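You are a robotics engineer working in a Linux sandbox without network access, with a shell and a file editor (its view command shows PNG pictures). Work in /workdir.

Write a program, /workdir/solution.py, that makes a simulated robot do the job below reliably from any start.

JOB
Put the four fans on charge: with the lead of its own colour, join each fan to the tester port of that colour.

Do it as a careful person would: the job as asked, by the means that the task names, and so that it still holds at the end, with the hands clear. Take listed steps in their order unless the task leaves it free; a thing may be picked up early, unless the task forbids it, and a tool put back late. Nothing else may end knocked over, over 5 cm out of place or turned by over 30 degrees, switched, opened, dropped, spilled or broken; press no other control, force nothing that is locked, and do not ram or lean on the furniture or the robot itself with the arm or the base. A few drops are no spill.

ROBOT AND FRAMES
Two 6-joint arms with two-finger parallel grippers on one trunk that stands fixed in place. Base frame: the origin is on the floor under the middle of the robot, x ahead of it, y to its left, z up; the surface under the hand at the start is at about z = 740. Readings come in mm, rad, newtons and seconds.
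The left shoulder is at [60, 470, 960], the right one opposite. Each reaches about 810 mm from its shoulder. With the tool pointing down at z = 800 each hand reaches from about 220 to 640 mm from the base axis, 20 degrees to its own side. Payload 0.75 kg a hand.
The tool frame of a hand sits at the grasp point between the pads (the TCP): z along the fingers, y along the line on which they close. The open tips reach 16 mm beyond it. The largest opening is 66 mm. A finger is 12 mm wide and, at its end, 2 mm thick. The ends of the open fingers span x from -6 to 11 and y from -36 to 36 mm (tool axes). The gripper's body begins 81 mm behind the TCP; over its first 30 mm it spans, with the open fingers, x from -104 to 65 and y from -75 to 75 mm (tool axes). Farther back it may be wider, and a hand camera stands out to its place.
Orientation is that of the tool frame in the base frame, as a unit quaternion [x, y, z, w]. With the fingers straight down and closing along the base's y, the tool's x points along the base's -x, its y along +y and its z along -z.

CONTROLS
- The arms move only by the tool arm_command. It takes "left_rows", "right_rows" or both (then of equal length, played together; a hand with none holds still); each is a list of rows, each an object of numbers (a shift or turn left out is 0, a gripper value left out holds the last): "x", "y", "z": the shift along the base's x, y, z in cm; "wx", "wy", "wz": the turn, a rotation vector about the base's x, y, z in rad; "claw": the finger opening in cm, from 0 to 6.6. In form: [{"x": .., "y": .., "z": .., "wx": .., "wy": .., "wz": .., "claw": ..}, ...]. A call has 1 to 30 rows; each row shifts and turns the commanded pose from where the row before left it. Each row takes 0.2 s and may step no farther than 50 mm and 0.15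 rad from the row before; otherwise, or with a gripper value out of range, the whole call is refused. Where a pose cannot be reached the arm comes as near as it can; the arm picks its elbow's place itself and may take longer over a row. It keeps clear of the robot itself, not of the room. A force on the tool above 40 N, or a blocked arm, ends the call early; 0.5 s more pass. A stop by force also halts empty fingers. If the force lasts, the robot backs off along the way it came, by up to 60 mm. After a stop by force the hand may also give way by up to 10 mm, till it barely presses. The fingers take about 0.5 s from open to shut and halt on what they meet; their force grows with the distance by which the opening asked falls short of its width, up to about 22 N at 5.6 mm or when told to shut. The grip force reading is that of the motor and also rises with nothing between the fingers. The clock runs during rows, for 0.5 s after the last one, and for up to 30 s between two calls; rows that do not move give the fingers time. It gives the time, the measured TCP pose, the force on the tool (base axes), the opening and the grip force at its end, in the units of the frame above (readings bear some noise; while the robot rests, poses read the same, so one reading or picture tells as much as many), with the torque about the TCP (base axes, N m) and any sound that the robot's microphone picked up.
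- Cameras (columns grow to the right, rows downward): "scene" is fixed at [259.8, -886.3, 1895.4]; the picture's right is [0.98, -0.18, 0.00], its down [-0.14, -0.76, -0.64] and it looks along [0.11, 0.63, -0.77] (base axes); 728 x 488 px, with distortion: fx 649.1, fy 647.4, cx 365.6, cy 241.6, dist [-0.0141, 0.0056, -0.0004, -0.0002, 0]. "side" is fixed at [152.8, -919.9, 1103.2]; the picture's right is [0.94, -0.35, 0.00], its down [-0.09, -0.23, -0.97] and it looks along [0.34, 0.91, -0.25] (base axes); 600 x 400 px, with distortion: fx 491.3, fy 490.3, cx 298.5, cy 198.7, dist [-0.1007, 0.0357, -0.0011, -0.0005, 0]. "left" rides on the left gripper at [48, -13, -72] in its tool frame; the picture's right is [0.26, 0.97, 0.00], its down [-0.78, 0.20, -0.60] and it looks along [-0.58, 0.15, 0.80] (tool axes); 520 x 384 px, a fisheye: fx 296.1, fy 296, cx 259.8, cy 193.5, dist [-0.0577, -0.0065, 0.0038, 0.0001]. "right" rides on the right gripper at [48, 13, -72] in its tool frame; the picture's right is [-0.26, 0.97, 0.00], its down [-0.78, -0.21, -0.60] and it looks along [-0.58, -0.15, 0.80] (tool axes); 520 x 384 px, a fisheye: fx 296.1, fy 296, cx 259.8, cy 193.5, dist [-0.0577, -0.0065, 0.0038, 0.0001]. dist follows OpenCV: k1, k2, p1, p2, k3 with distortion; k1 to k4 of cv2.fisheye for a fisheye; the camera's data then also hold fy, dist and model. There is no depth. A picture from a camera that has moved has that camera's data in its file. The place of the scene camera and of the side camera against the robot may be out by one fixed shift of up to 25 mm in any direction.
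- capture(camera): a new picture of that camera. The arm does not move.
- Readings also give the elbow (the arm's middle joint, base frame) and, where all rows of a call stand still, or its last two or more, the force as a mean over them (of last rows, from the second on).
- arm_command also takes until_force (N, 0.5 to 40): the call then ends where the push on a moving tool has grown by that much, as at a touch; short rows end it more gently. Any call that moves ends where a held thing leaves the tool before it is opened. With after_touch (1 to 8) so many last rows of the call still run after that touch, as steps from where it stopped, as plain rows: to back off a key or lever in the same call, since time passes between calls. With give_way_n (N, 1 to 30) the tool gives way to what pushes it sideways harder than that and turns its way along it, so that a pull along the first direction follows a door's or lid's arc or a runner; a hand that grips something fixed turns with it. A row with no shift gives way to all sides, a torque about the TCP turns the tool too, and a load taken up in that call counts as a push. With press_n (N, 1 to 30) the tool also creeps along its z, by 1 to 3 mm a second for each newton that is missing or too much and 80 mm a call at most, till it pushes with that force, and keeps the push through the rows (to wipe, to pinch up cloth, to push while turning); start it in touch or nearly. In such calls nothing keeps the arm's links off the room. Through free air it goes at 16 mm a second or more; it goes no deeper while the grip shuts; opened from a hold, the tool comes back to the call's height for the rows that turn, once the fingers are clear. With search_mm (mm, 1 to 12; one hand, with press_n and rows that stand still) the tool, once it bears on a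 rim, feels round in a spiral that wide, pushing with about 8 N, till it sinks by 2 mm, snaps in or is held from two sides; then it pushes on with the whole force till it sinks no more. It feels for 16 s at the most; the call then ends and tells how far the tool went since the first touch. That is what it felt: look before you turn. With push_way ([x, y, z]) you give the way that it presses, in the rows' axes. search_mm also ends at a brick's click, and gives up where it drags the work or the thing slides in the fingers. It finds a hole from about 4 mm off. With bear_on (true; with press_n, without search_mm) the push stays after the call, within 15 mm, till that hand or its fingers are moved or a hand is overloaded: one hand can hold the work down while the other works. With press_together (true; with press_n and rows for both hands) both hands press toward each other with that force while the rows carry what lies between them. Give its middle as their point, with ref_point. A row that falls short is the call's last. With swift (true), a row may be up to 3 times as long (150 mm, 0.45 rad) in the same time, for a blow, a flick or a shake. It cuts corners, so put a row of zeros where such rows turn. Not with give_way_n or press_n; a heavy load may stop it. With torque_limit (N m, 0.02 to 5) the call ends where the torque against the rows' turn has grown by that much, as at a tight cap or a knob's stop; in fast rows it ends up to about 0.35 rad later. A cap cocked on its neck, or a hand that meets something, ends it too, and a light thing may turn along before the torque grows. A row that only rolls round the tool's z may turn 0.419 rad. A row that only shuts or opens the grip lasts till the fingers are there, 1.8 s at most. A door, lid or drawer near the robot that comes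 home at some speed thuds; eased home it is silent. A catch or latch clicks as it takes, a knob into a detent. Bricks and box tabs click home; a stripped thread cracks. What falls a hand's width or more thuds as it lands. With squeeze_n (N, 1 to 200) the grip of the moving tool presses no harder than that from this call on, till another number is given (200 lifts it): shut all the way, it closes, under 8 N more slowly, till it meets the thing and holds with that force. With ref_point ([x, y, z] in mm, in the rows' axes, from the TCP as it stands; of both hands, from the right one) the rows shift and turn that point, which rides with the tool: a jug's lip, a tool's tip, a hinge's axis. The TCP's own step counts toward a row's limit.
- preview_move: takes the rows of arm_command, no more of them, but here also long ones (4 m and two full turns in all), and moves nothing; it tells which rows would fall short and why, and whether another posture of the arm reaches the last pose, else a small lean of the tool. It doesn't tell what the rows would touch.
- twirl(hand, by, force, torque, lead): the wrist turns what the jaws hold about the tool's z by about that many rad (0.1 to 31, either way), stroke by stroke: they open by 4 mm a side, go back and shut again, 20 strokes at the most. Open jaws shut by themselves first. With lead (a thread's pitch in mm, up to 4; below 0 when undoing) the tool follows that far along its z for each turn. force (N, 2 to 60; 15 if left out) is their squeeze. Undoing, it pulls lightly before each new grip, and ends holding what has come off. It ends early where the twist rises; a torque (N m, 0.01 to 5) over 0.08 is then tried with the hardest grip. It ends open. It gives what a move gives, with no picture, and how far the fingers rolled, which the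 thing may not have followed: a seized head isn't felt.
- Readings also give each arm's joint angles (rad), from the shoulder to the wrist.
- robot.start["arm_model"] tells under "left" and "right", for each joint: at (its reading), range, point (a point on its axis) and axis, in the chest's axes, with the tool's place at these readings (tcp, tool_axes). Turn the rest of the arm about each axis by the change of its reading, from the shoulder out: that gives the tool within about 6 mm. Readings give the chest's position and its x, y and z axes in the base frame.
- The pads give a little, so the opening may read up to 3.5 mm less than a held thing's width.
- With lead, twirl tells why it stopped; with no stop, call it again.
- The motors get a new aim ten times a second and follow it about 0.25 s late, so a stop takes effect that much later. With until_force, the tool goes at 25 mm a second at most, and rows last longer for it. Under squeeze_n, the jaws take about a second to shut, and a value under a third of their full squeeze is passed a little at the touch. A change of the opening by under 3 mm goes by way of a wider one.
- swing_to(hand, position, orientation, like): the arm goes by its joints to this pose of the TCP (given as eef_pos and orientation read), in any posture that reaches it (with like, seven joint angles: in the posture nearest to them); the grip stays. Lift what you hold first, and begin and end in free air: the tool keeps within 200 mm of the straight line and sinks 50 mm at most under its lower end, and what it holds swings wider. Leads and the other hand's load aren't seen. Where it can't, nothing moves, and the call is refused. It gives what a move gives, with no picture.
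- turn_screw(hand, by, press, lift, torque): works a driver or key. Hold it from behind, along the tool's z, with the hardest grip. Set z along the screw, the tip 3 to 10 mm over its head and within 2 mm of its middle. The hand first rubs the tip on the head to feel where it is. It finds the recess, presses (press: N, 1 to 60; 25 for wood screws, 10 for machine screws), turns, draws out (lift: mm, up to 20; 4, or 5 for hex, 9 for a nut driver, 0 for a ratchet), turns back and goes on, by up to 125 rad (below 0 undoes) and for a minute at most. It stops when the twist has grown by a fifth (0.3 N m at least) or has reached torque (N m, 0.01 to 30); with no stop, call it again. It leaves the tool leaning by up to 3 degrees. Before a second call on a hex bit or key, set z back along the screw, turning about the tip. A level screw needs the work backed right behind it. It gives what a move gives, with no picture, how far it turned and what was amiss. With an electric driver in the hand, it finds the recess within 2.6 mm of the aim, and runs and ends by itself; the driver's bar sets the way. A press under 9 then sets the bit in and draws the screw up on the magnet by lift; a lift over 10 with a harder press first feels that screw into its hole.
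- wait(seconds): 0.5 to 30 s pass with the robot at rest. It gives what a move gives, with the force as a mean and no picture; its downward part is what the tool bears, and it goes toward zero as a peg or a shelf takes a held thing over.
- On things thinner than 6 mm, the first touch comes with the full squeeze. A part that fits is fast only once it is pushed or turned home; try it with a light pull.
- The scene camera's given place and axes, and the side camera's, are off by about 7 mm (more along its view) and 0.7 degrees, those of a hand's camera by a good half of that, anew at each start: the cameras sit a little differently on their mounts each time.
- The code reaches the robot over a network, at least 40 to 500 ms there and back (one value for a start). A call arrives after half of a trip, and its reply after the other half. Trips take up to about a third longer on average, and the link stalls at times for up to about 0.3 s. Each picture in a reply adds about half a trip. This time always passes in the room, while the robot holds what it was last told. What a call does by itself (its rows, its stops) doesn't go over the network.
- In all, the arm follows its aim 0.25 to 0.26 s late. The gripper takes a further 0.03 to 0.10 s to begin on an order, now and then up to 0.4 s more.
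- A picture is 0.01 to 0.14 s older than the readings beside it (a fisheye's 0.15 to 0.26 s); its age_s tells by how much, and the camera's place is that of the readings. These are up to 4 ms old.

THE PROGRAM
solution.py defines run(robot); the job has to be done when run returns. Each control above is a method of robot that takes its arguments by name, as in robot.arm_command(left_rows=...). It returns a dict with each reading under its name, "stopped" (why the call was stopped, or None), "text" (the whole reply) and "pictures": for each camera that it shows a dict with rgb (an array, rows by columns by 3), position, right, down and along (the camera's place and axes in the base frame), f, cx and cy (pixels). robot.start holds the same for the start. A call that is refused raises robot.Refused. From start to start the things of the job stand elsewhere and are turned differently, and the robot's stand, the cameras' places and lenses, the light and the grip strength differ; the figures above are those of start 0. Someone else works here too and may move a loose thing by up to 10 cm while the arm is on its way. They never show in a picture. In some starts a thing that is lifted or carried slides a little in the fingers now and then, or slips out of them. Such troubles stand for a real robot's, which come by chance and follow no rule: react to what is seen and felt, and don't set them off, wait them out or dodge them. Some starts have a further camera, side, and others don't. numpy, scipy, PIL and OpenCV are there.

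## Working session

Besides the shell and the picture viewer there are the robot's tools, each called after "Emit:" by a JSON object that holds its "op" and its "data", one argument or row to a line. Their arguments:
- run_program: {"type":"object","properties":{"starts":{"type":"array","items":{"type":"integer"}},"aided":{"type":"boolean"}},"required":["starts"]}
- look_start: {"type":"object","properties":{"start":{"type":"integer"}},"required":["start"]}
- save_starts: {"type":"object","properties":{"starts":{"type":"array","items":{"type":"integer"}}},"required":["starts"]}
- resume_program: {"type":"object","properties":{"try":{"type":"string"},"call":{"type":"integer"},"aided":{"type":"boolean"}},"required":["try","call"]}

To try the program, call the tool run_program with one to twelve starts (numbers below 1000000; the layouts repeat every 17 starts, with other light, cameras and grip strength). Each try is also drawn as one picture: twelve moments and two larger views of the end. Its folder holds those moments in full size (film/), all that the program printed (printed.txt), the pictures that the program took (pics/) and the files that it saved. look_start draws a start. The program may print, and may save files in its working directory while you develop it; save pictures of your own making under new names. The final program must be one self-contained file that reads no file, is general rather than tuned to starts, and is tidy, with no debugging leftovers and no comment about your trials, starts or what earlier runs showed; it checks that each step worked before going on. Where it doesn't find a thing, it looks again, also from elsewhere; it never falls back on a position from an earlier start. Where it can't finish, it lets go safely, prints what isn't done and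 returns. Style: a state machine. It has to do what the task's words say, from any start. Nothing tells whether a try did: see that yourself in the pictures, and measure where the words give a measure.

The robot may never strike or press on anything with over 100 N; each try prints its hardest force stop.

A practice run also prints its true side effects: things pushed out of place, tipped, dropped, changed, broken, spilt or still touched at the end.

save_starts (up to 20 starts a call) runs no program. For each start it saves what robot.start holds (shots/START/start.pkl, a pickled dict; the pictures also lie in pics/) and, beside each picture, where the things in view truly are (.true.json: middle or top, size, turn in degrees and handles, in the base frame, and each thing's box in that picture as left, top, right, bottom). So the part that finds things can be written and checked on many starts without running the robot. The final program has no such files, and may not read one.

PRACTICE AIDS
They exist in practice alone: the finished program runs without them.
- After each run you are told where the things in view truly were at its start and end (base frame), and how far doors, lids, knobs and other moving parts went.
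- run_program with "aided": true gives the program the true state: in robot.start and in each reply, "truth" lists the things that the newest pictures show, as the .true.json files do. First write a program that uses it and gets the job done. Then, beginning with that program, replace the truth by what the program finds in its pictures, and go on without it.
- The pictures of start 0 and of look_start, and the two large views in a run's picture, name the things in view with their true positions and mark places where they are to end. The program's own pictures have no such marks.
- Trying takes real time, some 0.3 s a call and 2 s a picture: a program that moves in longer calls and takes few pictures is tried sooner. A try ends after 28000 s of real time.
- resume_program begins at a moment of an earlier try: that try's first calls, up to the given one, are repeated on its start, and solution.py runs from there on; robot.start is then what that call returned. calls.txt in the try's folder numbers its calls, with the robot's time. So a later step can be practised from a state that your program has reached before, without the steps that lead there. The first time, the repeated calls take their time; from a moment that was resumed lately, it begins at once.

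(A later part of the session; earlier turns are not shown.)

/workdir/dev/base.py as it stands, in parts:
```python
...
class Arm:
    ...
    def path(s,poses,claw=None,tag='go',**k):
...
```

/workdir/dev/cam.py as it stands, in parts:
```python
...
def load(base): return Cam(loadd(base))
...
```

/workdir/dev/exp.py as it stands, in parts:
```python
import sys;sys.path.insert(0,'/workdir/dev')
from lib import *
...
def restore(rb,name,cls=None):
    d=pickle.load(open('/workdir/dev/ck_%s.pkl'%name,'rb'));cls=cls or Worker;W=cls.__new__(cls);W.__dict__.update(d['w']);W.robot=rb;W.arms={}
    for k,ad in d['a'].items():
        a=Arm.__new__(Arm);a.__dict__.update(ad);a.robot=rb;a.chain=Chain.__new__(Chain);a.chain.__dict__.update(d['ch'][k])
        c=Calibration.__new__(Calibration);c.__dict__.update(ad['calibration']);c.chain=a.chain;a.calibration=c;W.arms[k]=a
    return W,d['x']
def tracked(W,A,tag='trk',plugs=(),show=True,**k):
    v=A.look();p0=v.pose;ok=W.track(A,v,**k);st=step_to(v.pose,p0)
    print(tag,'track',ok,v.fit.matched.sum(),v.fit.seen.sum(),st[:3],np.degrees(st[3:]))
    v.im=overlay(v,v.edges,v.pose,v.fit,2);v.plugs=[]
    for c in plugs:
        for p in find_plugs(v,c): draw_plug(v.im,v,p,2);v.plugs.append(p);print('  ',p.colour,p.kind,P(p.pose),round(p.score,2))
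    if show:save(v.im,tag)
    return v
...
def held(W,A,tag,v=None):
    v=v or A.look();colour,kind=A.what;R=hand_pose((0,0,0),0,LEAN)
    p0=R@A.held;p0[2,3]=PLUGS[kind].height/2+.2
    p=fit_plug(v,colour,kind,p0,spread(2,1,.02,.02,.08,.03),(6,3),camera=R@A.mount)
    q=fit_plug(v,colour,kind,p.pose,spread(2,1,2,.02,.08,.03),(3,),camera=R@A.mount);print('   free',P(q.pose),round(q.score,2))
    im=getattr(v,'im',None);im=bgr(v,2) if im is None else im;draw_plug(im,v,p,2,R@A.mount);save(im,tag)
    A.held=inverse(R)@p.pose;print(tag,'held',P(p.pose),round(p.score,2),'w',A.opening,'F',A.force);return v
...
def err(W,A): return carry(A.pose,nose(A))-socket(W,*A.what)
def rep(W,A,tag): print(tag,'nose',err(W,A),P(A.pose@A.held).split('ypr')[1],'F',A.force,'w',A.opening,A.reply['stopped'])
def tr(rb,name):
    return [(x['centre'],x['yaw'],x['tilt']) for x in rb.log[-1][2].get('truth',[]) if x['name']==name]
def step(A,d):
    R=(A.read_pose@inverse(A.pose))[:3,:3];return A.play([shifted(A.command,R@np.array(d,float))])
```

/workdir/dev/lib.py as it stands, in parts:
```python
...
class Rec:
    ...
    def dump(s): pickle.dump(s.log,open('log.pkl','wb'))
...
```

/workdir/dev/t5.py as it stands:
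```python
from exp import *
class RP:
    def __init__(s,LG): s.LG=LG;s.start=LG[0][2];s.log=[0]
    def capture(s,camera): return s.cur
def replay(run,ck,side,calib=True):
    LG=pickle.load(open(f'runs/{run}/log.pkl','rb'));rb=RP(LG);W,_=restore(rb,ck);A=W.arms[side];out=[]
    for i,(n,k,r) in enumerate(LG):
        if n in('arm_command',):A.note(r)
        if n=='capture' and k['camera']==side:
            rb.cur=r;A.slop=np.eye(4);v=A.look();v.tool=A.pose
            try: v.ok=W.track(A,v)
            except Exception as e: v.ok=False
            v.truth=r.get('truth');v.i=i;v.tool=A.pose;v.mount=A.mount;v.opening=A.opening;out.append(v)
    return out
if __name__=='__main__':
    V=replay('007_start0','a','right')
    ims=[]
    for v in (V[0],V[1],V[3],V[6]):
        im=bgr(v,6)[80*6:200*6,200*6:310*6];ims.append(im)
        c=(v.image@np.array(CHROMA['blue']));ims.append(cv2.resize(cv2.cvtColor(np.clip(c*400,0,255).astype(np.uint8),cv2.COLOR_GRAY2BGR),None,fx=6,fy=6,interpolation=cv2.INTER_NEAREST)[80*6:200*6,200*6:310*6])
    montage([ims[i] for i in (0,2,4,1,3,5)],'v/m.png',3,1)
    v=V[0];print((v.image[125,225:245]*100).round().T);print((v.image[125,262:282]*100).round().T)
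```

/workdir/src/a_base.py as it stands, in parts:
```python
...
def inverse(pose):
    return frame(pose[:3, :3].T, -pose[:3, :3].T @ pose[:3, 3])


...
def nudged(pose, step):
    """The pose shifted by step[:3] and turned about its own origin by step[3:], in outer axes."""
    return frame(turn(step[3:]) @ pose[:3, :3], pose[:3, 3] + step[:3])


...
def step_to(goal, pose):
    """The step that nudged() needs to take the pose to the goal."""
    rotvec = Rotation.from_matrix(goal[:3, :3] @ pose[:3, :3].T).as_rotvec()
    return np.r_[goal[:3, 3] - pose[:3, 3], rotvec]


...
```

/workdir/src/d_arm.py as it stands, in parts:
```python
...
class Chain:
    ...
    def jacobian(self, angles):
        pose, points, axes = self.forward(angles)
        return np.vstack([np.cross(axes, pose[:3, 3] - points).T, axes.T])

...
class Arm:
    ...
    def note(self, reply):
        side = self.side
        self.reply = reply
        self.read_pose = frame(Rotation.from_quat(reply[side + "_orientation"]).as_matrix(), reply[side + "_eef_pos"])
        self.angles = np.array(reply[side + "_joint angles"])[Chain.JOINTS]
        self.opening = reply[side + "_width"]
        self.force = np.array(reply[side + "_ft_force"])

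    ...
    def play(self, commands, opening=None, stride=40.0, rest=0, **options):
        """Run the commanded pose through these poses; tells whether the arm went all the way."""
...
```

```bash
cd /workdir && cat runs/011_start0/printed.txt | head -24
```

```text
trk track True 89 98 [0.24 0.7  0.7 ] [ 0.06 -0.12  0.16]
   free [-4.4  0.1  4.4] ypr[-1.2 -0.2 -0.6] 0.65
at12 held [-4.9  0.3  4.7] ypr[-1.1  0.2 -0.6] 0.69 w 15.1 F [-3.5 -3.5  1.9]
at12 nose [-11.16   0.82   0.47] [ 0.6  1.3 -0.2] F [-3.5 -3.5  1.9] w 15.1 None
al nose [-10.06   0.37   0.64] [ 0.5  1.4 -0.1] F [-3.8 -4.2  1.3] w 15.1 None
al nose [-8.94 -0.02  0.85] [ 0.5  1.4 -0.1] F [-4.2 -5.4  2. ] w 15.1 None
al nose [-7.74  0.75 -0.04] [ 0.5  1.4 -0.1] F [-3.8 -4.6  1.6] w 15.1 None
al nose [-6.72  0.71  0.09] [ 0.6  1.4 -0.1] F [-3.4 -4.9  1.1] w 15.1 None
al nose [-5.3  -0.17  0.1 ] [ 0.5  1.4 -0.1] F [-3.7 -5.3  1.6] w 15.1 None
al nose [-4.17 -0.34  0.5 ] [ 0.5  1.4 -0. ] F [-3.5 -4.8  2.4] w 15.1 None
al nose [-3.97 -0.24  0.61] [ 0.5  1.4 -0. ] F [-3.9 -3.9  1.7] w 15.1 None
al nose [-1.76  0.98 -0.47] [0.7 1.4 0. ] F [-3.5 -5.   0.1] w 15.1 None
al nose [-1.53  1.08 -0.32] [0.7 1.3 0. ] F [-4.6 -4.8  6. ] w 15.1 None
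al nose [-1.43  1.14 -0.21] [0.6 1.3 0.1] F [-1.5 -1.3  3.6] w 15.1 None
al nose [-1.43  1.05 -0.32] [0.6 1.3 0.1] F [0.3 3.7 3.1] w 15.1 None
al nose [-1.44  0.8  -0.66] [ 0.7  1.1 -0.1] F [2.6 5.1 3.6] w 15.0 None
al nose [-1.43  0.84 -0.77] [ 0.7  1.1 -0.1] F [3.5 5.8 4. ] w 15.0 None
al nose [-4.5  -3.   -4.98] [ 0.6  1.5 -0.5] F [ 2.8  2.9 -0.1] w 15.0 None
al nose [-4.81 -2.98 -5.21] [ 0.6  1.6 -0.4] F [ 0.7  0.2 -0.5] w 15.0 None
al nose [-4.39 -2.24 -4.33] [ 0.6  1.7 -0.5] F [-2.  -4.7  0.1] w 15.0 None
al nose [-2.93 -0.33 -1.07] [ 0.6  1.6 -0.4] F [-3.  -3.9 -0.3] w 15.0 None
al nose [-2.79  0.06 -0.56] [ 0.6  1.6 -0.4] F [-2.6 -4.8  1.4] w 15.0 None
al nose [-2.5   0.06 -0.35] [ 0.6  1.6 -0.4] F [-0.9 -2.2  0.6] w 15.0 None
al nose [-2.1   0.03  0.15] [ 0.5  1.6 -0.4] F [-2.4 -2.7  0.6] w 15.0 None
```

```bash
cd /workdir && tail -1 runs/011_start0/calls.txt; cat > solution.py <<'E'
import sys;sys.path.insert(0,'/workdir/dev')
from exp import *
def run(robot):
  rb=Rec(robot)
  try:
    W,_=restore(rb,'c');A=W.arms['right'];keys=set(robot.start)
    for i in range(14):
        e=err(W,A)
        step(A,np.r_[2,np.clip(-.7*e[1:],-1,1)]);rep(W,A,'push');print([(k,A.reply[k]) for k in A.reply if 'sound' in k or 'hear' in k or 'micro' in k],(step_to(A.command,A.read_pose)[:3]))
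        if abs(A.force[0])>28:break
    held(W,A,'in',tracked(W,A,show=False));rep(W,A,'in');print(tr(rb,'blue wide plug'))
    for i in range(16):
        A.play([nudged(A.command,np.r_[-3,0,0,0,0,0]+np.r_[0,.3*step_to(A.read_pose,A.command)[1:3],0,0,0])]);rep(W,A,'pull')
    held(W,A,'in',tracked(W,A,show=False));rep(W,A,'in');print(tr(rb,'blue wide plug'))
  finally: rb.dump()
E
```

```text
110 103.3 s capture
```

Emit:
{"op": "resume_program", "data": {
  "try": "011_start0",
  "call": 110,
  "aided": true
}}

```text
start 0: the program ran to its end; ended at 128 s after 32 calls; force stops 1, the hardest at 40 N; side effects: ct lead blue usb is still touched; picture: runs/012_start0/film.png
truly, at the start (base frame, mm): purple lead middle [317.0, 387.0, 742.0]; purple wide plug middle [434.0, 418.0, 744.0], turned -86.0 degrees; purple narrow plug middle [436.0, 370.0, 744.0], turned -86.0 degrees; green lead middle [428.0, 239.0, 742.0]; green wide plug middle [514.0, 325.0, 744.0], turned -56.0 degrees; green narrow plug middle [540.0, 285.0, 744.0], turned -56.0 degrees; yellow lead middle [291.0, -243.0, 742.0]; yellow wide plug middle [370.0, -151.0, 744.0], turned -52.0 degrees; yellow narrow plug middle [399.0, -190.0, 744.0], turned -52.0 degrees; blue lead middle [513.0, -358.0, 742.0]; blue wide plug middle [629.0, -392.0, 744.0], turned -118.0 degrees; blue narrow plug middle [606.0, -434.0, 744.0], turned -118.0 degrees; hand fan middle [555.0, 159.0, 898.0], turned -90.0 degrees; hand fan middle [555.0, 53.0, 898.0], turned -90.0 degrees; hand fan middle [555.0, -159.0, 898.0], turned -90.0 degrees; hand fan middle [555.0, -53.0, 898.0], turned -90.0 degrees
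truly, at the end (base frame, mm): purple lead middle [317.0, 387.0, 742.0]; purple wide plug middle [434.0, 418.0, 744.0], turned -86.0 degrees; purple narrow plug middle [436.0, 370.0, 744.0], turned -86.0 degrees; green lead middle [428.0, 239.0, 742.0]; green wide plug middle [514.0, 325.0, 744.0], turned -56.0 degrees; green narrow plug middle [540.0, 285.0, 744.0], turned -56.0 degrees; yellow lead middle [291.0, -243.0, 742.0]; yellow wide plug middle [370.0, -151.0, 744.0], turned -52.0 degrees; yellow narrow plug middle [399.0, -190.0, 744.0], turned -52.0 degrees; blue lead middle [338.0, -177.0, 743.0]; blue wide plug middle [417.0, -59.0, 745.0], turned -87.0 degrees; blue narrow plug middle [453.0, -307.0, 744.0], turned -136.0 degrees; hand fan middle [555.0, -53.0, 898.0], turned -90.0 degrees; hand fan middle [555.0, -159.0, 898.0], turned -90.0 degrees; hand fan middle [555.0, 53.0, 898.0], turned -90.0 degrees; hand fan middle [555.0, 159.0, 898.0], turned -90.0 degrees
3 -0.4] F [-8.1 -6.2  4.6] w 15.0 None
[] [ 5.07  8.25 10.63]
push nose [ 7.42 -0.22  0.09] [ 0.3  2.4 -0.3] F [-11.1 -10.2   5. ] w 15.0 None
[] [ 6.97  8.42 10.49]
push nose [ 7.43 -0.01 -0.19] [-0.   3.  -0.5] F [-16.1 -14.1   5.1] w 15.0 None
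[] [ 8.96  8.16 10.46]
push nose [ 7.56  0.15 -0.31] [-0.2  3.3 -0.7] F [-21.  -19.    7.6] w 15.1 None
[] [10.87  7.86 10.54]
push nose [ 7.57  0.19 -0.35] [-0.3  3.4 -0.7] F [-23.3 -19.    7.8] w 15.1 None
[] [12.87  7.66 10.69]
push nose [ 7.67  0.45 -0.47] [-0.4  3.7 -0.9] F [-26.1 -23.   11.2] w 15.1 None
[] [14.78  7.13 10.88]
push nose [ 7.79  0.49 -0.57] [-0.6  3.7 -1. ] F [-28.4 -22.5  12.5] w 15.1 None
[] [16.69  6.71 11.24]
trk track True 89 114 [-0.08 -0.31  0.1 ] [-0.01  0.04 -0.05]
   free [-5.5  0.3  4.2] ypr[-0.2 -3.3 -0.4] 0.74
in held [-6.2  0.4  4.7] ypr[-0.5 -2.5 -0.3] 0.62 w 15.1 F [-28.4 -22.5  12.5]
in nose [6.45 0.73 0.26] [-0.1  2.  -0.7] F [-28.4 -22.5  12.5] w 15.1 None
[([447.0, -42.0, 771.0], -90.0, 90)]
pull nose [6.52 0.86 0.13] [-0.2  2.1 -0.4] F [-23.7 -12.8  19.1] w 15.1 None
pull nose [6.5  0.75 0.15] [ 0.   1.4 -0.1] F [-18.7  -8.4  18.3] w 15.1 None
pull nose [6.38 0.71 0.33] [0.3 0.9 0.3] F [-13.4  -6.3  16.8] w 15.0 None
pull nose [6.22 0.76 0.41] [0.6 0.7 0.5] F [-10.1  -3.9  13.8] w 15.0 None
pull nose [5.98 0.61 0.59] [0.9 0.1 0.8] F [-4.2  1.1 11.8] w 15.0 None
pull nose [6.03 0.21 0.66] [ 1.1 -0.1  0.9] F [-1.8  3.9 10.4] w 15.0 None
pull nose [5.9  0.12 0.77] [ 1.2 -0.4  1.1] F [2.5 6.7 7.2] w 15.0 None
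pull nose [ 5.64 -0.09  0.65] [ 1.7 -0.7  1.1] F [ 8.2 11.2  5.2] w 15.0 None
pull nose [ 5.34 -0.94  0.63] [ 1.7 -1.   1.1] F [11.3 12.4  4.1] w 15.0 None
pull nose [ 4.26 -1.3   0.66] [ 1.9 -1.1  1.3] F [15.5 14.4  1.9] w 15.0 None
pull nose [ 3.22 -1.33  0.78] [ 1.9 -1.2  1.3] F [17.7 16.5  0.3] w 15.1 None
pull nose [-10.04  -5.65  -6.51] [1.4 0.1 0.6] F [ 2.2  1.7 -0.9] w 15.1 None
pull nose [-14.96 -11.35 -12.94] [ 0.9  0.8 -0.1] F [ 3.   3.2 -0.8] w 15.1 None
pull nose [-18.89 -12.59 -17.01] [ 0.9  0.9 -0. ] F [ 3.2  4.5 -0.2] w 15.0 None
pull nose [-23.05 -15.77 -22.74] [ 0.9  1.  -0.1] F [ 2.9  3.8 -0.6] w 15.0 None
pull nose [-24.57 -17.21 -24.36] [1.1 0.6 0.1] F [4.5 6.5 3.1] w 15.0 None
trk track False 21 23 [0. 0. 0.] [0. 0. 0.]
   free [-4.1  0.   3.5] ypr[ 1.5 -5.1  0.1] 0.77
in held [-5.8  0.6  4.7] ypr[ 2.  -3.1 -0.2] 0.52 w 15.0 F [4.5 6.5 3.1]
in nose [-24.21 -16.1  -24.14] [3.5 0.  0.4] F [4.5 6.5 3.1] w 15.0 None
[([417.0, -59.0, 745.0], -87.0, 93)]
```

```bash
cd /workdir && cat runs/012_start0/printed.txt | head -30
```

```text
push nose [ 6.63 -0.12  0.29] [ 1.5  1.5 -0.5] F [-13.3  -5.5   0.5] w 15.0 None
[('heard', 'snap')] [18.74 -3.84  6.96]
push nose [ 7.24 -0.2   0.16] [ 1.3  1.6 -0.3] F [-18.3  -9.2   2.9] w 15.0 None
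[] [20.13 -3.78  6.8 ]
push nose [ 7.5  -0.08 -0.03] [ 0.9  1.9 -0.4] F [-23.5 -14.5   6.5] w 15.0 None
[] [21.93 -3.94  6.72]
push nose [ 7.49  0.06 -0.07] [ 0.9  2.  -0.3] F [-24.4 -14.8   8.1] w 15.1 None
[] [23.93 -3.99  6.68]
push nose [ 7.58  0.07 -0.13] [ 0.8  2.2 -0.3] F [-27.9 -17.    8.4] w 15.1 None
[] [25.83 -4.14  6.67]
push nose [ 7.4  -0.27  0.01] [ 0.1  2.3 -0.4] F [-3.9 -3.   6.5] w 15.0 stopped in row 1 (right hand): the force on the tool passed its limit at 40 N (the readings are from after the stop); the commanded pose is now the measured one
[] [ 0.97  7.79 10.95]
push nose [ 7.3  -0.41  0.11] [ 0.   2.3 -0.5] F [-4.8 -4.9  4.8] w 15.0 None
[] [ 3.07  8.07 10.78]
push nose [ 7.3  -0.25  0.11] [ 0.2  2.3 -0.4] F [-8.1 -6.2  4.6] w 15.0 None
[] [ 5.07  8.25 10.63]
push nose [ 7.42 -0.22  0.09] [ 0.3  2.4 -0.3] F [-11.1 -10.2   5. ] w 15.0 None
[] [ 6.97  8.42 10.49]
push nose [ 7.43 -0.01 -0.19] [-0.   3.  -0.5] F [-16.1 -14.1   5.1] w 15.0 None
[] [ 8.96  8.16 10.46]
push nose [ 7.56  0.15 -0.31] [-0.2  3.3 -0.7] F [-21.  -19.    7.6] w 15.1 None
[] [10.87  7.86 10.54]
push nose [ 7.57  0.19 -0.35] [-0.3  3.4 -0.7] F [-23.3 -19.    7.8] w 15.1 None
[] [12.87  7.66 10.69]
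push nose [ 7.67  0.45 -0.47] [-0.4  3.7 -0.9] F [-26.1 -23.   11.2] w 15.1 None
[] [14.78  7.13 10.88]
push nose [ 7.79  0.49 -0.57] [-0.6  3.7 -1. ] F [-28.4 -22.5  12.5] w 15.1 None
[] [16.69  6.71 11.24]
trk track True 89 114 [-0.08 -0.31  0.1 ] [-0.01  0.04 -0.05]
   free [-5.5  0.3  4.2] ypr[-0.2 -3.3 -0.4] 0.74
```

```bash
cd /workdir
cat > dev/t7.py <<'E'
from exp import *
from t5 import RP
def series(run,ck,side):
    LG=pickle.load(open(f'runs/{run}/log.pkl','rb'));rb=RP(LG);W,_=restore(rb,ck);A=W.arms[side];cmd=A.command;out=[]
    for n,k,r in LG:
        if n=='arm_command' and side+'_rows' in k:
            for row in k[side+'_rows']: cmd=nudged(cmd,np.array([row.get(a,0)*(10 if i<3 else 1) for i,a in enumerate(('x','y','z','wx','wy','wz'))]))
            A.note(r)
            if r['stopped']: cmd=A.read_pose
            q=A.chain.inverse(A.read_pose,A.angles);qc=A.chain.inverse(cmd,q);J=A.chain.jacobian(q)
            out.append((q,qc-q,A.force,np.array(r[side+'_wrist_torque']),J,step_to(cmd,A.read_pose)))
    return [np.array(a) for a in zip(*out)]
q,s,F,T,J,d=series('012_start0','c','right')
np.set_printoptions(precision=1)
for i in range(len(q)):print((s[i]*1e3).round(),F[i],T[i]*10,-(J[i][:3].T@F[i]/1000+J[i][3:].T@T[i]),d[i][:3])
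q,s,F,T,J,d=series('011_start0','b','right')
for i in range(20,len(q),3):print((s[i]*1e3).round(),F[i],T[i]*10,-(J[i][:3].T@F[i]/1000+J[i][3:].T@T[i]),d[i][:3])
E
python3 dev/t7.py
```

```text
[-25.  14. -47. -11.  19.  -4.] [-13.3  -5.5   0.5] [-0.4  1.1  0.2] [-3.4 -2.  -4.  -1.4 -1.7  0. ] [18.7 -3.8  7. ]
[-27.  17. -52. -13.  20.  -9.] [-18.3  -9.2   2.9] [0.5 0.9 0.4] [-4.1 -1.5 -5.2 -1.7 -2.5  0. ] [20.1 -3.8  6.8]
[-30.  17. -51. -17.  11. -13.] [-23.5 -14.5   6.5] [ 0.3  1.2 -0.9] [-4.  -0.8 -6.5 -2.  -3.8 -0.1] [21.9 -3.9  6.7]
[-32.  22. -59. -18.  15. -16.] [-24.4 -14.8   8.1] [-0.2  0.9 -1.1] [-4.3 -0.  -6.3 -2.  -3.9 -0.1] [23.9 -4.   6.7]
[-34.  25. -63. -22.  13. -17.] [-27.9 -17.    8.4] [-0.3  0.9 -1.9] [-4.8 -0.6 -7.5 -2.3 -4.6 -0.2] [25.8 -4.1  6.7]
[0. 0. 0. 0. 0. 0.] [-3.9 -3.   6.5] [ 0.2  0.  -0.8] [-0.4  2.9  0.5  0.  -0.6 -0.1] [0. 0. 0.]
[-3.  4. -7.  3. -0. -6.] [-4.8 -4.9  4.8] [ 0.  -0.3 -1. ] [ 0.   1.6 -0.7 -0.1 -1.1 -0.1] [ 2.1  0.3 -0.2]
[ -6.  10. -19.   5.   5. -10.] [-8.1 -6.2  4.6] [-0.1 -0.6 -1.2] [-0.8  0.9 -1.8 -0.5 -1.5 -0.1] [ 4.1  0.5 -0.3]
[ -7.  15. -28.   4.  10. -10.] [-11.1 -10.2   5. ] [ 0.2 -0.4 -1.4] [-0.5  0.3 -3.3 -0.7 -2.4 -0.1] [ 6.   0.6 -0.5]
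[ -9.  14. -22.  -9.  -2.  -4.] [-16.1 -14.1   5.1] [ 0.   0.  -1.1] [-1.1 -0.7 -5.3 -1.1 -3.5 -0.1] [ 8.   0.4 -0.5]
[-12.  13. -19. -16. -12.  -2.] [-21.  -19.    7.6] [-0.1  0.6 -1.5] [-1.2 -0.5 -6.8 -1.4 -4.7 -0.1] [ 9.9  0.1 -0.4]
[-14.  16. -24. -17. -12.  -7.] [-23.3 -19.    7.8] [-0.3  0.4 -1.9] [-2.1 -0.7 -7.2 -1.7 -4.9 -0.2] [11.9 -0.1 -0.3]
[-17.  15. -21. -23. -21.  -4.] [-26.1 -23.   11.2] [-0.9  0.8 -2.5] [-1.6  0.3 -7.8 -1.6 -5.8 -0.2] [13.8 -0.7 -0.1]
[-21.  16. -24. -20. -23. -11.] [-28.4 -22.5  12.5] [-1.4  0.6 -2.7] [-2.8  0.9 -7.7 -1.9 -5.9 -0.2] [15.7 -1.1  0.3]
[-17.  11.  -2. -33. -35.   2.] [-23.7 -12.8  19.1] [-4.6  2.2 -5.3] [-4.4  6.2 -2.6 -1.4 -4.1 -0.3] [12.6 -3.2 -3. ]
[-16.  12.   1. -23. -27.  -1.] [-18.7  -8.4  18.3] [-4.   1.7 -5. ] [-4.1  6.9 -0.6 -1.  -2.8 -0.3] [ 9.6 -4.3 -5.2]
[-13.  14.   0. -15. -16.  -4.] [-13.4  -6.3  16.8] [-3.3  1.3 -4.4] [-2.7  7.   0.6 -0.5 -2.  -0.2] [ 6.7 -5.  -6.9]
[-10.  13.   7. -14. -13.   4.] [-10.1  -3.9  13.8] [-3.   0.7 -4. ] [-2.3  6.   1.  -0.3 -1.3 -0.2] [ 3.8 -5.8 -8.1]
[-7. 14.  5. -4. -1.  1.] [-4.2  1.1 11.8] [-1.9 -0.1 -2.9] [-1.9  6.3  3.   0.1  0.  -0.2] [ 1. -6. -9.]
[-3. 11. 11. -1.  1.  6.] [-1.8  3.9 10.4] [-1.3 -0.1 -2. ] [-2.1  6.2  3.8  0.3  0.8 -0.1] [-2.1 -6.  -9.6]
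[ 1.  9. 15.  4.  7.  8.] [2.5 6.7 7.2] [-0.9 -0.6 -1. ] [-1.5  5.3  4.5  0.5  1.5 -0. ] [ -5.   -6.3 -10. ]
[ 5.  7. 18.  7. 13. 17.] [ 8.2 11.2  5.2] [-0.2 -1.4  0.1] [-1.   5.5  6.4  1.   2.7  0. ] [ -7.8  -6.4 -10.1]
[ 8.  4. 21. 15. 15. 14.] [11.3 12.4  4.1] [-0.2 -0.9  0.3] [-0.2  5.3  6.9  1.3  3.   0. ] [-10.5  -5.9 -10.2]
[12.  4. 23. 15. 21. 18.] [15.5 14.4  1.9] [-0.1 -1.4  0.8] [0.7 4.8 7.7 1.6 3.5 0.1] [-12.5  -6.  -10.5]
[14.  0. 31. 16. 19. 22.] [17.7 16.5  0.3] [ 0.6 -1.5  1. ] [0.8 4.5 8.3 1.7 4.  0.1] [-14.5  -6.4 -10.7]
[ 5.  3.  7.  3. 12. 12.] [ 2.2  1.7 -0.9] [ 0.9 -0.6  0.5] [0.2 0.1 0.8 0.2 0.5 0. ] [-4.4 -2.8 -4.1]
[ 6. -1.  4. -5.  1. 14.] [ 3.   3.2 -0.8] [-0.9  0.4 -0.7] [ 0.1  0.3  1.2  0.2  0.6 -0. ] [-2.6  1.1 -0. ]
[ 3. -5.  7. -5. -0. 12.] [ 3.2  4.5 -0.2] [-0.8  0.2 -0.3] [-0.3  0.9  1.8  0.3  0.9  0. ] [-1.8 -0.3  0.7]
[ 3. -6.  3. -4.  2.  8.] [ 2.9  3.8 -0.6] [-0.8  0.4 -0.7] [-0.2  0.5  1.5  0.2  0.7 -0. ] [-0.8  0.7  2.8]
[ 3. -3.  3.  5.  5.  4.] [4.5 6.5 3.1] [-0.8  1.  -0.8] [-0.5  3.1  3.7  0.5  1.3 -0. ] [-2.4 -0.3  0.4]
[  0.   4. -30.   6.  22.  -5.] [-2.4 -2.7  0.6] [ 0.4 -0.6  0.3] [ 0.  -0.2 -1.  -0.1 -0.5  0. ] [3.4 3.7 5.9]
[ -1.  11. -40.   5.  26.  -6.] [-4.7 -6.3 -0.2] [0.1 0.2 0.2] [ 0.4 -1.5 -2.7 -0.4 -1.4  0. ] [5.3 4.1 5.3]
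[ -6.  10. -36.   1.  20.  -8.] [-6.1 -5.7 -1.5] [0.3 0.6 0.8] [-0.4 -2.3 -3.2 -0.7 -1.3  0.1] [7.4 2.3 5.1]
[-11.   8. -33.  -1.  16.  -6.] [-7.5 -3.3  1.5] [-0.6  0.4 -0.3] [-1.8 -0.5 -2.  -0.7 -1.   0. ] [9.5 0.7 5.5]
[-15.  10. -36.  -3.  17.  -7.] [-9.9 -6.9  1.6] [-0.1  0.   0.4] [-1.5 -1.1 -3.3 -0.8 -1.7  0. ] [12.  -0.8  5.7]
[-18.  12. -41.  -5.  19.  -8.] [-11.3  -6.6   2.5] [-0.3  0.5 -0.2] [-2.1 -0.7 -3.3 -1.  -1.8 -0. ] [14.  -1.7  6. ]
[-23.  14. -47.  -2.  21. -12.] [-12.9  -3.9   2.2] [-1.3  0.8 -0.8] [-3.8 -0.8 -3.  -1.3 -1.4 -0. ] [16.5 -2.5  6.5]
[-26.  14. -49.  -8.  21.  -8.] [-14.8  -6.8   4.6] [0.3 0.5 0.2] [-3.6  0.1 -3.3 -1.3 -1.8  0. ] [18.8 -3.6  7.1]
```

```bash
cd /workdir && ls && wc -l src/*.py dev/*.py && cat src/a_base.py src/b_view.py
```

```text
__pycache__
dev
pics
runs
shots
solution.py
src
start0
tools_montage.py
v
  106 src/a_base.py
  156 src/b_view.py
  108 src/c_models.py
  218 src/d_arm.py
  138 src/e_find.py
   82 src/f_skills.py
   63 dev/ba0.py
   34 dev/ba1.py
  101 dev/ba2.py
   53 dev/base.py
   38 dev/cam.py
   19 dev/col.py
   62 dev/exp.py
   21 dev/fing.py
   36 dev/fing2.py
   51 dev/fing3.py
   25 dev/fr.py
   32 dev/kin.py
   26 dev/lib.py
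   18 dev/stiff.py
   49 dev/t1.py
   25 dev/t2.py
   13 dev/t3.py
    7 dev/t4.py
   22 dev/t5.py
   18 dev/t6.py
   17 dev/t7.py
   30 dev/vis.py
 1568 total
"""Join each of four fans to the tester port of its colour with the lead of that colour.

All places are in the bench frame: the origin lies on the table under the middle of the tester's
front, x points into the tester, y to the left and z up. Units are mm and rad. Each arm finds this
frame with its own camera and learns from it how far its readings are off.
"""
from collections import namedtuple

import cv2
import numpy as np
from scipy.ndimage import gaussian_filter1d
from scipy.optimize import least_squares
from scipy.spatial.transform import Rotation

TABLE_Z = 740.0
HUES = {"green": 139, "purple": 260, "blue": 218, "yellow": 47}
CHROMA = {"green": (-0.6, 1.0, -0.4), "purple": (0.1, -1.0, 0.9),
          "blue": (-0.9, -0.1, 1.0), "yellow": (0.65, 0.35, -1.0)}
LIGHT = (1 / 3, 1 / 3, 1 / 3)
DARK = (-1 / 3, -1 / 3, -1 / 3)
X, Y, Z = np.eye(3)

# The tester, its ports, and the fans in their holders.
TESTER_DEPTH, TESTER_HALF, TESTER_TOP = 110.0, 215.0, 55.1
PORT_YS, PORT_Z, PORT_RIM = (125.0, 42.0, -42.0, -125.0), 30.7, (7.31, 3.47)
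PLATE_HALF, PLATE_ZS = 19.09, (15.12, 47.18)
LABEL_XS = (12.36, 31.15)
FAN_YS = (159.0, 53.0, -53.0, -159.0)
HOLDER_XS, HOLDER_HALF, HOLDER_TOP = (59.83, 103.44), 27.44, 93.0
HANDLE_XS, HANDLE_HALF, HANDLE_ROUND = (65.5, 97.4), 21.61, 3.0
SOCKET_Z, SOCKET_HOLE = 130.7, (4.79, 1.72)
LAMP_Y, LAMP_Z, LAMP_RADIUS = 13.66, 126.84, 1.86
HEAD_XS, HEAD_Z, HEAD_RADIUS = (65.3, 115.0), 213.5, 47.84

# A plug's frame sits in the middle of its coloured body, with x toward the metal shell.
PlugShape = namedtuple("PlugShape", "length width height shell")
PLUGS = {"wide": PlugShape(28.0, 16.0, 9.0, 8.0), "narrow": PlugShape(28.0, 13.0, 8.2, 5.0)}
PLUG_ROUND, SLEEVE_LENGTH = 1.2, 11.0
GLANCING = 0.13  # A glossy face seen at a flatter angle than this mirrors what lies behind it.

# The corner of the fingertips that lies lowest when the hand leans forward (tool frame).
TIP = np.array([8.45, 0.0, 16.0])


# ---------------------------------------------------------------- geometry

def unit(v):
    v = np.asarray(v, float)
    return v / np.maximum(np.linalg.norm(v, axis=-1, keepdims=True), 1e-12)


def turn(rotvec):
    return cv2.Rodrigues(np.asarray(rotvec, float))[0]


def frame(rotation=np.eye(3), place=(0, 0, 0)):
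    pose = np.eye(4)
    pose[:3, :3], pose[:3, 3] = rotation, place
    return pose


def inverse(pose):
    return frame(pose[:3, :3].T, -pose[:3, :3].T @ pose[:3, 3])


def carry(pose, points):
    return np.asarray(points, float) @ pose[:3, :3].T + pose[:3, 3]


def nudged(pose, step):
    """The pose shifted by step[:3] and turned about its own origin by step[3:], in outer axes."""
    return frame(turn(step[3:]) @ pose[:3, :3], pose[:3, 3] + step[:3])


def shifted(pose, offset):
    return frame(pose[:3, :3], pose[:3, 3] + offset)


def step_to(goal, pose):
    """The step that nudged() needs to take the pose to the goal."""
    rotvec = Rotation.from_matrix(goal[:3, :3] @ pose[:3, :3].T).as_rotvec()
    return np.r_[goal[:3, 3] - pose[:3, 3], rotvec]


def wrap(angle):
    return (angle + np.pi) % (2 * np.pi) - np.pi


def heading(yaw):
    return np.array([np.cos(yaw), np.sin(yaw), 0.0])


def yaw_of(pose):
    return np.arctan2(pose[1, 0], pose[0, 0])


def hand_pose(tip, yaw=0.0, lean=0.0):
    """The tool pose with the fingertips at a place, leaning from the vertical toward a heading."""
    rotation = turn(yaw * Z) @ turn(-lean * Y) @ np.diag([-1.0, 1.0, -1.0])
    return frame(rotation, np.asarray(tip, float) - rotation @ TIP)


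def box_corners(xs, ys, zs):
    return np.array([(x, y, z) for x in xs for y in ys for z in zs], float)


# ---------------------------------------------------------------- pictures

def white_of(rgb):
    """The colour that the grey table and walls have in this picture."""
    pixels = rgb[::4, ::4].reshape(-1, 3).astype(float)
    pixels = pixels[(pixels.mean(1) > np.percentile(pixels.mean(1), 55)) & (pixels.max(1) < 253)]
    white = np.median(pixels, 0)
    grey = pixels[np.ptp(pixels / white, axis=1) < 0.1 * (pixels / white).mean(1)]
    if len(grey) < 50:
        return white
    return np.median(grey / grey.mean(1, keepdims=True), 0) * np.median(grey.mean(1))


class View:
    """A hand camera's picture, scaled so that the table is white, with its fisheye lens."""

    def __init__(self, picture, white):
        self.image = (picture["rgb"] / white).astype(np.float32)
        u, _, v = np.linalg.svd(np.array([picture[k] for k in ("right", "down", "along")]).T)
        self.read_pose = frame(u @ v, picture["position"])
        self.pose = self.read_pose
        self.focal = np.array([picture["f"], picture.get("fy", picture["f"])])
        self.centre = np.array([picture["cx"], picture["cy"]])
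        self.dist = np.asarray(picture["dist"], float)
        self.hsv = cv2.cvtColor(cv2.GaussianBlur(self.image, (0, 0), 0.6), cv2.COLOR_RGB2HSV)
        rows, columns = np.indices(self.image.shape[:2])
        self.usable = (np.hypot(columns - self.centre[0], rows - self.centre[1]) < 280).astype(np.uint8)
        self.usable[:3], self.usable[-3:], self.usable[:, :3], self.usable[:, -3:] = 0, 0, 0, 0

    def _stretch(self, angle):
        k, a = self.dist, angle * angle
        return 1 + a * (k[0] + a * (k[1] + a * (k[2] + a * k[3])))

    def project(self, points, camera=None):
        camera = self.pose if camera is None else camera
        local = (np.asarray(points, float) - camera[:3, 3]) @ camera[:3, :3]
        radius = np.maximum(np.hypot(local[..., 0], local[..., 1]), 1e-9)
        angle = np.minimum(np.arctan2(radius, local[..., 2]), 1.5)
        return local[..., :2] * (angle * self._stretch(angle) / radius)[..., None] * self.focal + self.centre

    def rays(self, pixels):
        flat = (np.asarray(pixels, float) - self.centre) / self.focal
        radius = np.maximum(np.linalg.norm(flat, axis=-1, keepdims=True), 1e-9)
        angle = radius
        for _ in range(10):
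            angle = radius / self._stretch(angle)
        return np.concatenate([flat * np.sin(angle) / radius, np.cos(angle)], -1) @ self.pose[:3, :3].T

    def on_plane(self, pixels, axis, level):
        rays = self.rays(pixels)
        return self.pose[:3, 3] + rays * ((level - self.pose[axis, 3]) / rays[..., axis])[..., None]

    def colour_mask(self, colour, saturation=0.3):
        hue, sat, value = np.moveaxis(self.hsv, -1, 0)
        return ((np.abs(hue - HUES[colour]) < 18) & (sat > saturation) & (sat * value > 0.05)).astype(np.uint8)

    def hull_mask(self, solids, camera=None, margin=0):
        """Where convex solids, each given by points on its outline, lie in the picture."""
        mask = np.zeros(self.image.shape[:2], np.uint8)
        for points in solids:
            hull = cv2.convexHull(np.round(self.project(points, camera) * 16).astype(np.int32))
            cv2.fillConvexPoly(mask, hull, 1, shift=4)
        return grown(mask, margin)


def disc(radius):
    return cv2.getStructuringElement(cv2.MORPH_ELLIPSE, (2 * radius + 1, 2 * radius + 1))


def grown(mask, radius):
    return cv2.dilate(mask, disc(radius)) if radius else mask


def sample(image, pixels, smooth=True):
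    pixels = np.asarray(pixels, np.float32)
    grid = pixels if pixels.ndim == 3 else pixels[None]
    values = cv2.remap(image, grid[..., 0], grid[..., 1], cv2.INTER_LINEAR if smooth else cv2.INTER_NEAREST)
    return values if pixels.ndim == 3 else values[0]


class Edges:
    """Points on a model's edges. Across each, going outward, a weighted sum of colours drops."""

    def __init__(self):
        self.items = []

    def line(self, start, end, outward, colour, count, radius=0.0, group=""):
        start, end = np.asarray(start, float), np.asarray(end, float)
        for share in (np.arange(count) + 0.5) / count:
            self.items.append((start + share * (end - start), unit(end - start), outward, colour, radius, group))

    def rectangle(self, middle, half_width, half_height, colour, counts, corner, sign=1, group=""):
        for side in (1, -1):
            mid, half = middle + side * half_height * Z, (half_width - corner) * Y
            self.line(mid - half, mid + half, sign * side * Z, colour, counts[0], group=group)
            mid, half = middle + side * half_width * Y, (half_height - corner) * Z
            self.line(mid - half, mid + half, sign * side * Y, colour, counts[1], group=group)

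    def done(self):
        columns = list(zip(*self.items))
        self.point, self.along, self.outward, self.colour, self.radius = (np.array(c, float) for c in columns[:5])
        self.group = np.array(columns[5])
        return self

    def outline(self, view, camera):
        """The pixels of the points and the outward normals there."""
        across = unit(np.cross(self.along, self.point - camera[:3, 3]))
        across *= np.sign((across * self.outward).sum(1))[:, None]
        points = self.point + across * self.radius[:, None]
        pixels, ahead, beside = view.project([points, points + 0.1 * self.along, points + 0.1 * across], camera)
        normals = unit(ahead - pixels)[:, ::-1] * (1, -1)
        return pixels, normals * np.sign(((beside - pixels) * normals).sum(1))[:, None]


def find_drops(image, pixels, normals, colours, reach):
    """How far along each normal the sharpest drop lies, and how steep it is."""
    steps = np.arange(-reach - 3, reach + 3.01, 0.5)
    lines = pixels[:, None] + steps[:, None] * normals[:, None]
    sideways = normals[:, None, ::-1] * (1, -1)
    profile = sum(sample(image, lines + k * sideways) for k in (-1, 0, 1)) / 3
    slope = -2 * gaussian_filter1d(np.einsum("nsc,nc->ns", profile, colours), 1.4, axis=1, order=1)
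    inner = slope[:, 6:-6]
    peaks = (inner >= slope[:, 5:-7]) & (inner >= slope[:, 7:-5])
    score = np.where(peaks, inner * np.exp(-0.5 * (steps[6:-6] / (1.2 * reach)) ** 2), 0)
    rows, best = np.arange(len(pixels)), score.argmax(1) + 6
    before, at, after = slope[rows, best - 1], slope[rows, best], slope[rows, best + 1]
    offsets = steps[best] + 0.25 * (before - after) / np.minimum(before - 2 * at + after, -1e-6)
    return offsets, np.where(score.max(1) > 0, at, 0)


Fit = namedtuple("Fit", "step information pull seen matched")


def fit_edges(view, edges, place_camera, covariance, reaches, usable, start=None):
    """Fit the parameters of place_camera, which have this covariance about 0, to the picture's edges."""
    prior = np.linalg.inv(covariance)
    step = np.zeros(len(prior)) if start is None else np.array(start, float)
    probes = np.diag(0.01 / np.sqrt(np.diag(prior)))
    for reach in reaches:
        pixels, normals = edges.outline(view, place_camera(step))
        offsets, steepness = find_drops(view.image, pixels, normals, edges.colour, reach)
        seen = sample(usable, pixels, smooth=False) > 0
        found = seen & (steepness > 0.022)
        jacobian = np.array([((edges.outline(view, place_camera(step + p))[0] - pixels) * normals).sum(1) / p.sum()
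                             for p in probes]).T
        change = np.zeros(len(step))
        for scale in (0.6 * reach, 0.35 * reach, 0.2 * reach, 0.2 * reach):
            errors = offsets - jacobian @ change
            weights = found / (1 + (errors / (2 * scale)) ** 2) ** 2 / 0.45 ** 2
            information = jacobian.T @ (jacobian * weights[:, None])
            pull = jacobian.T @ (weights * (offsets + jacobian @ step))
            change = np.linalg.solve(information + prior, pull) - step
        step = step + change
    return Fit(step, information, pull, seen, found & (np.abs(offsets - jacobian @ change) < 0.8))
```

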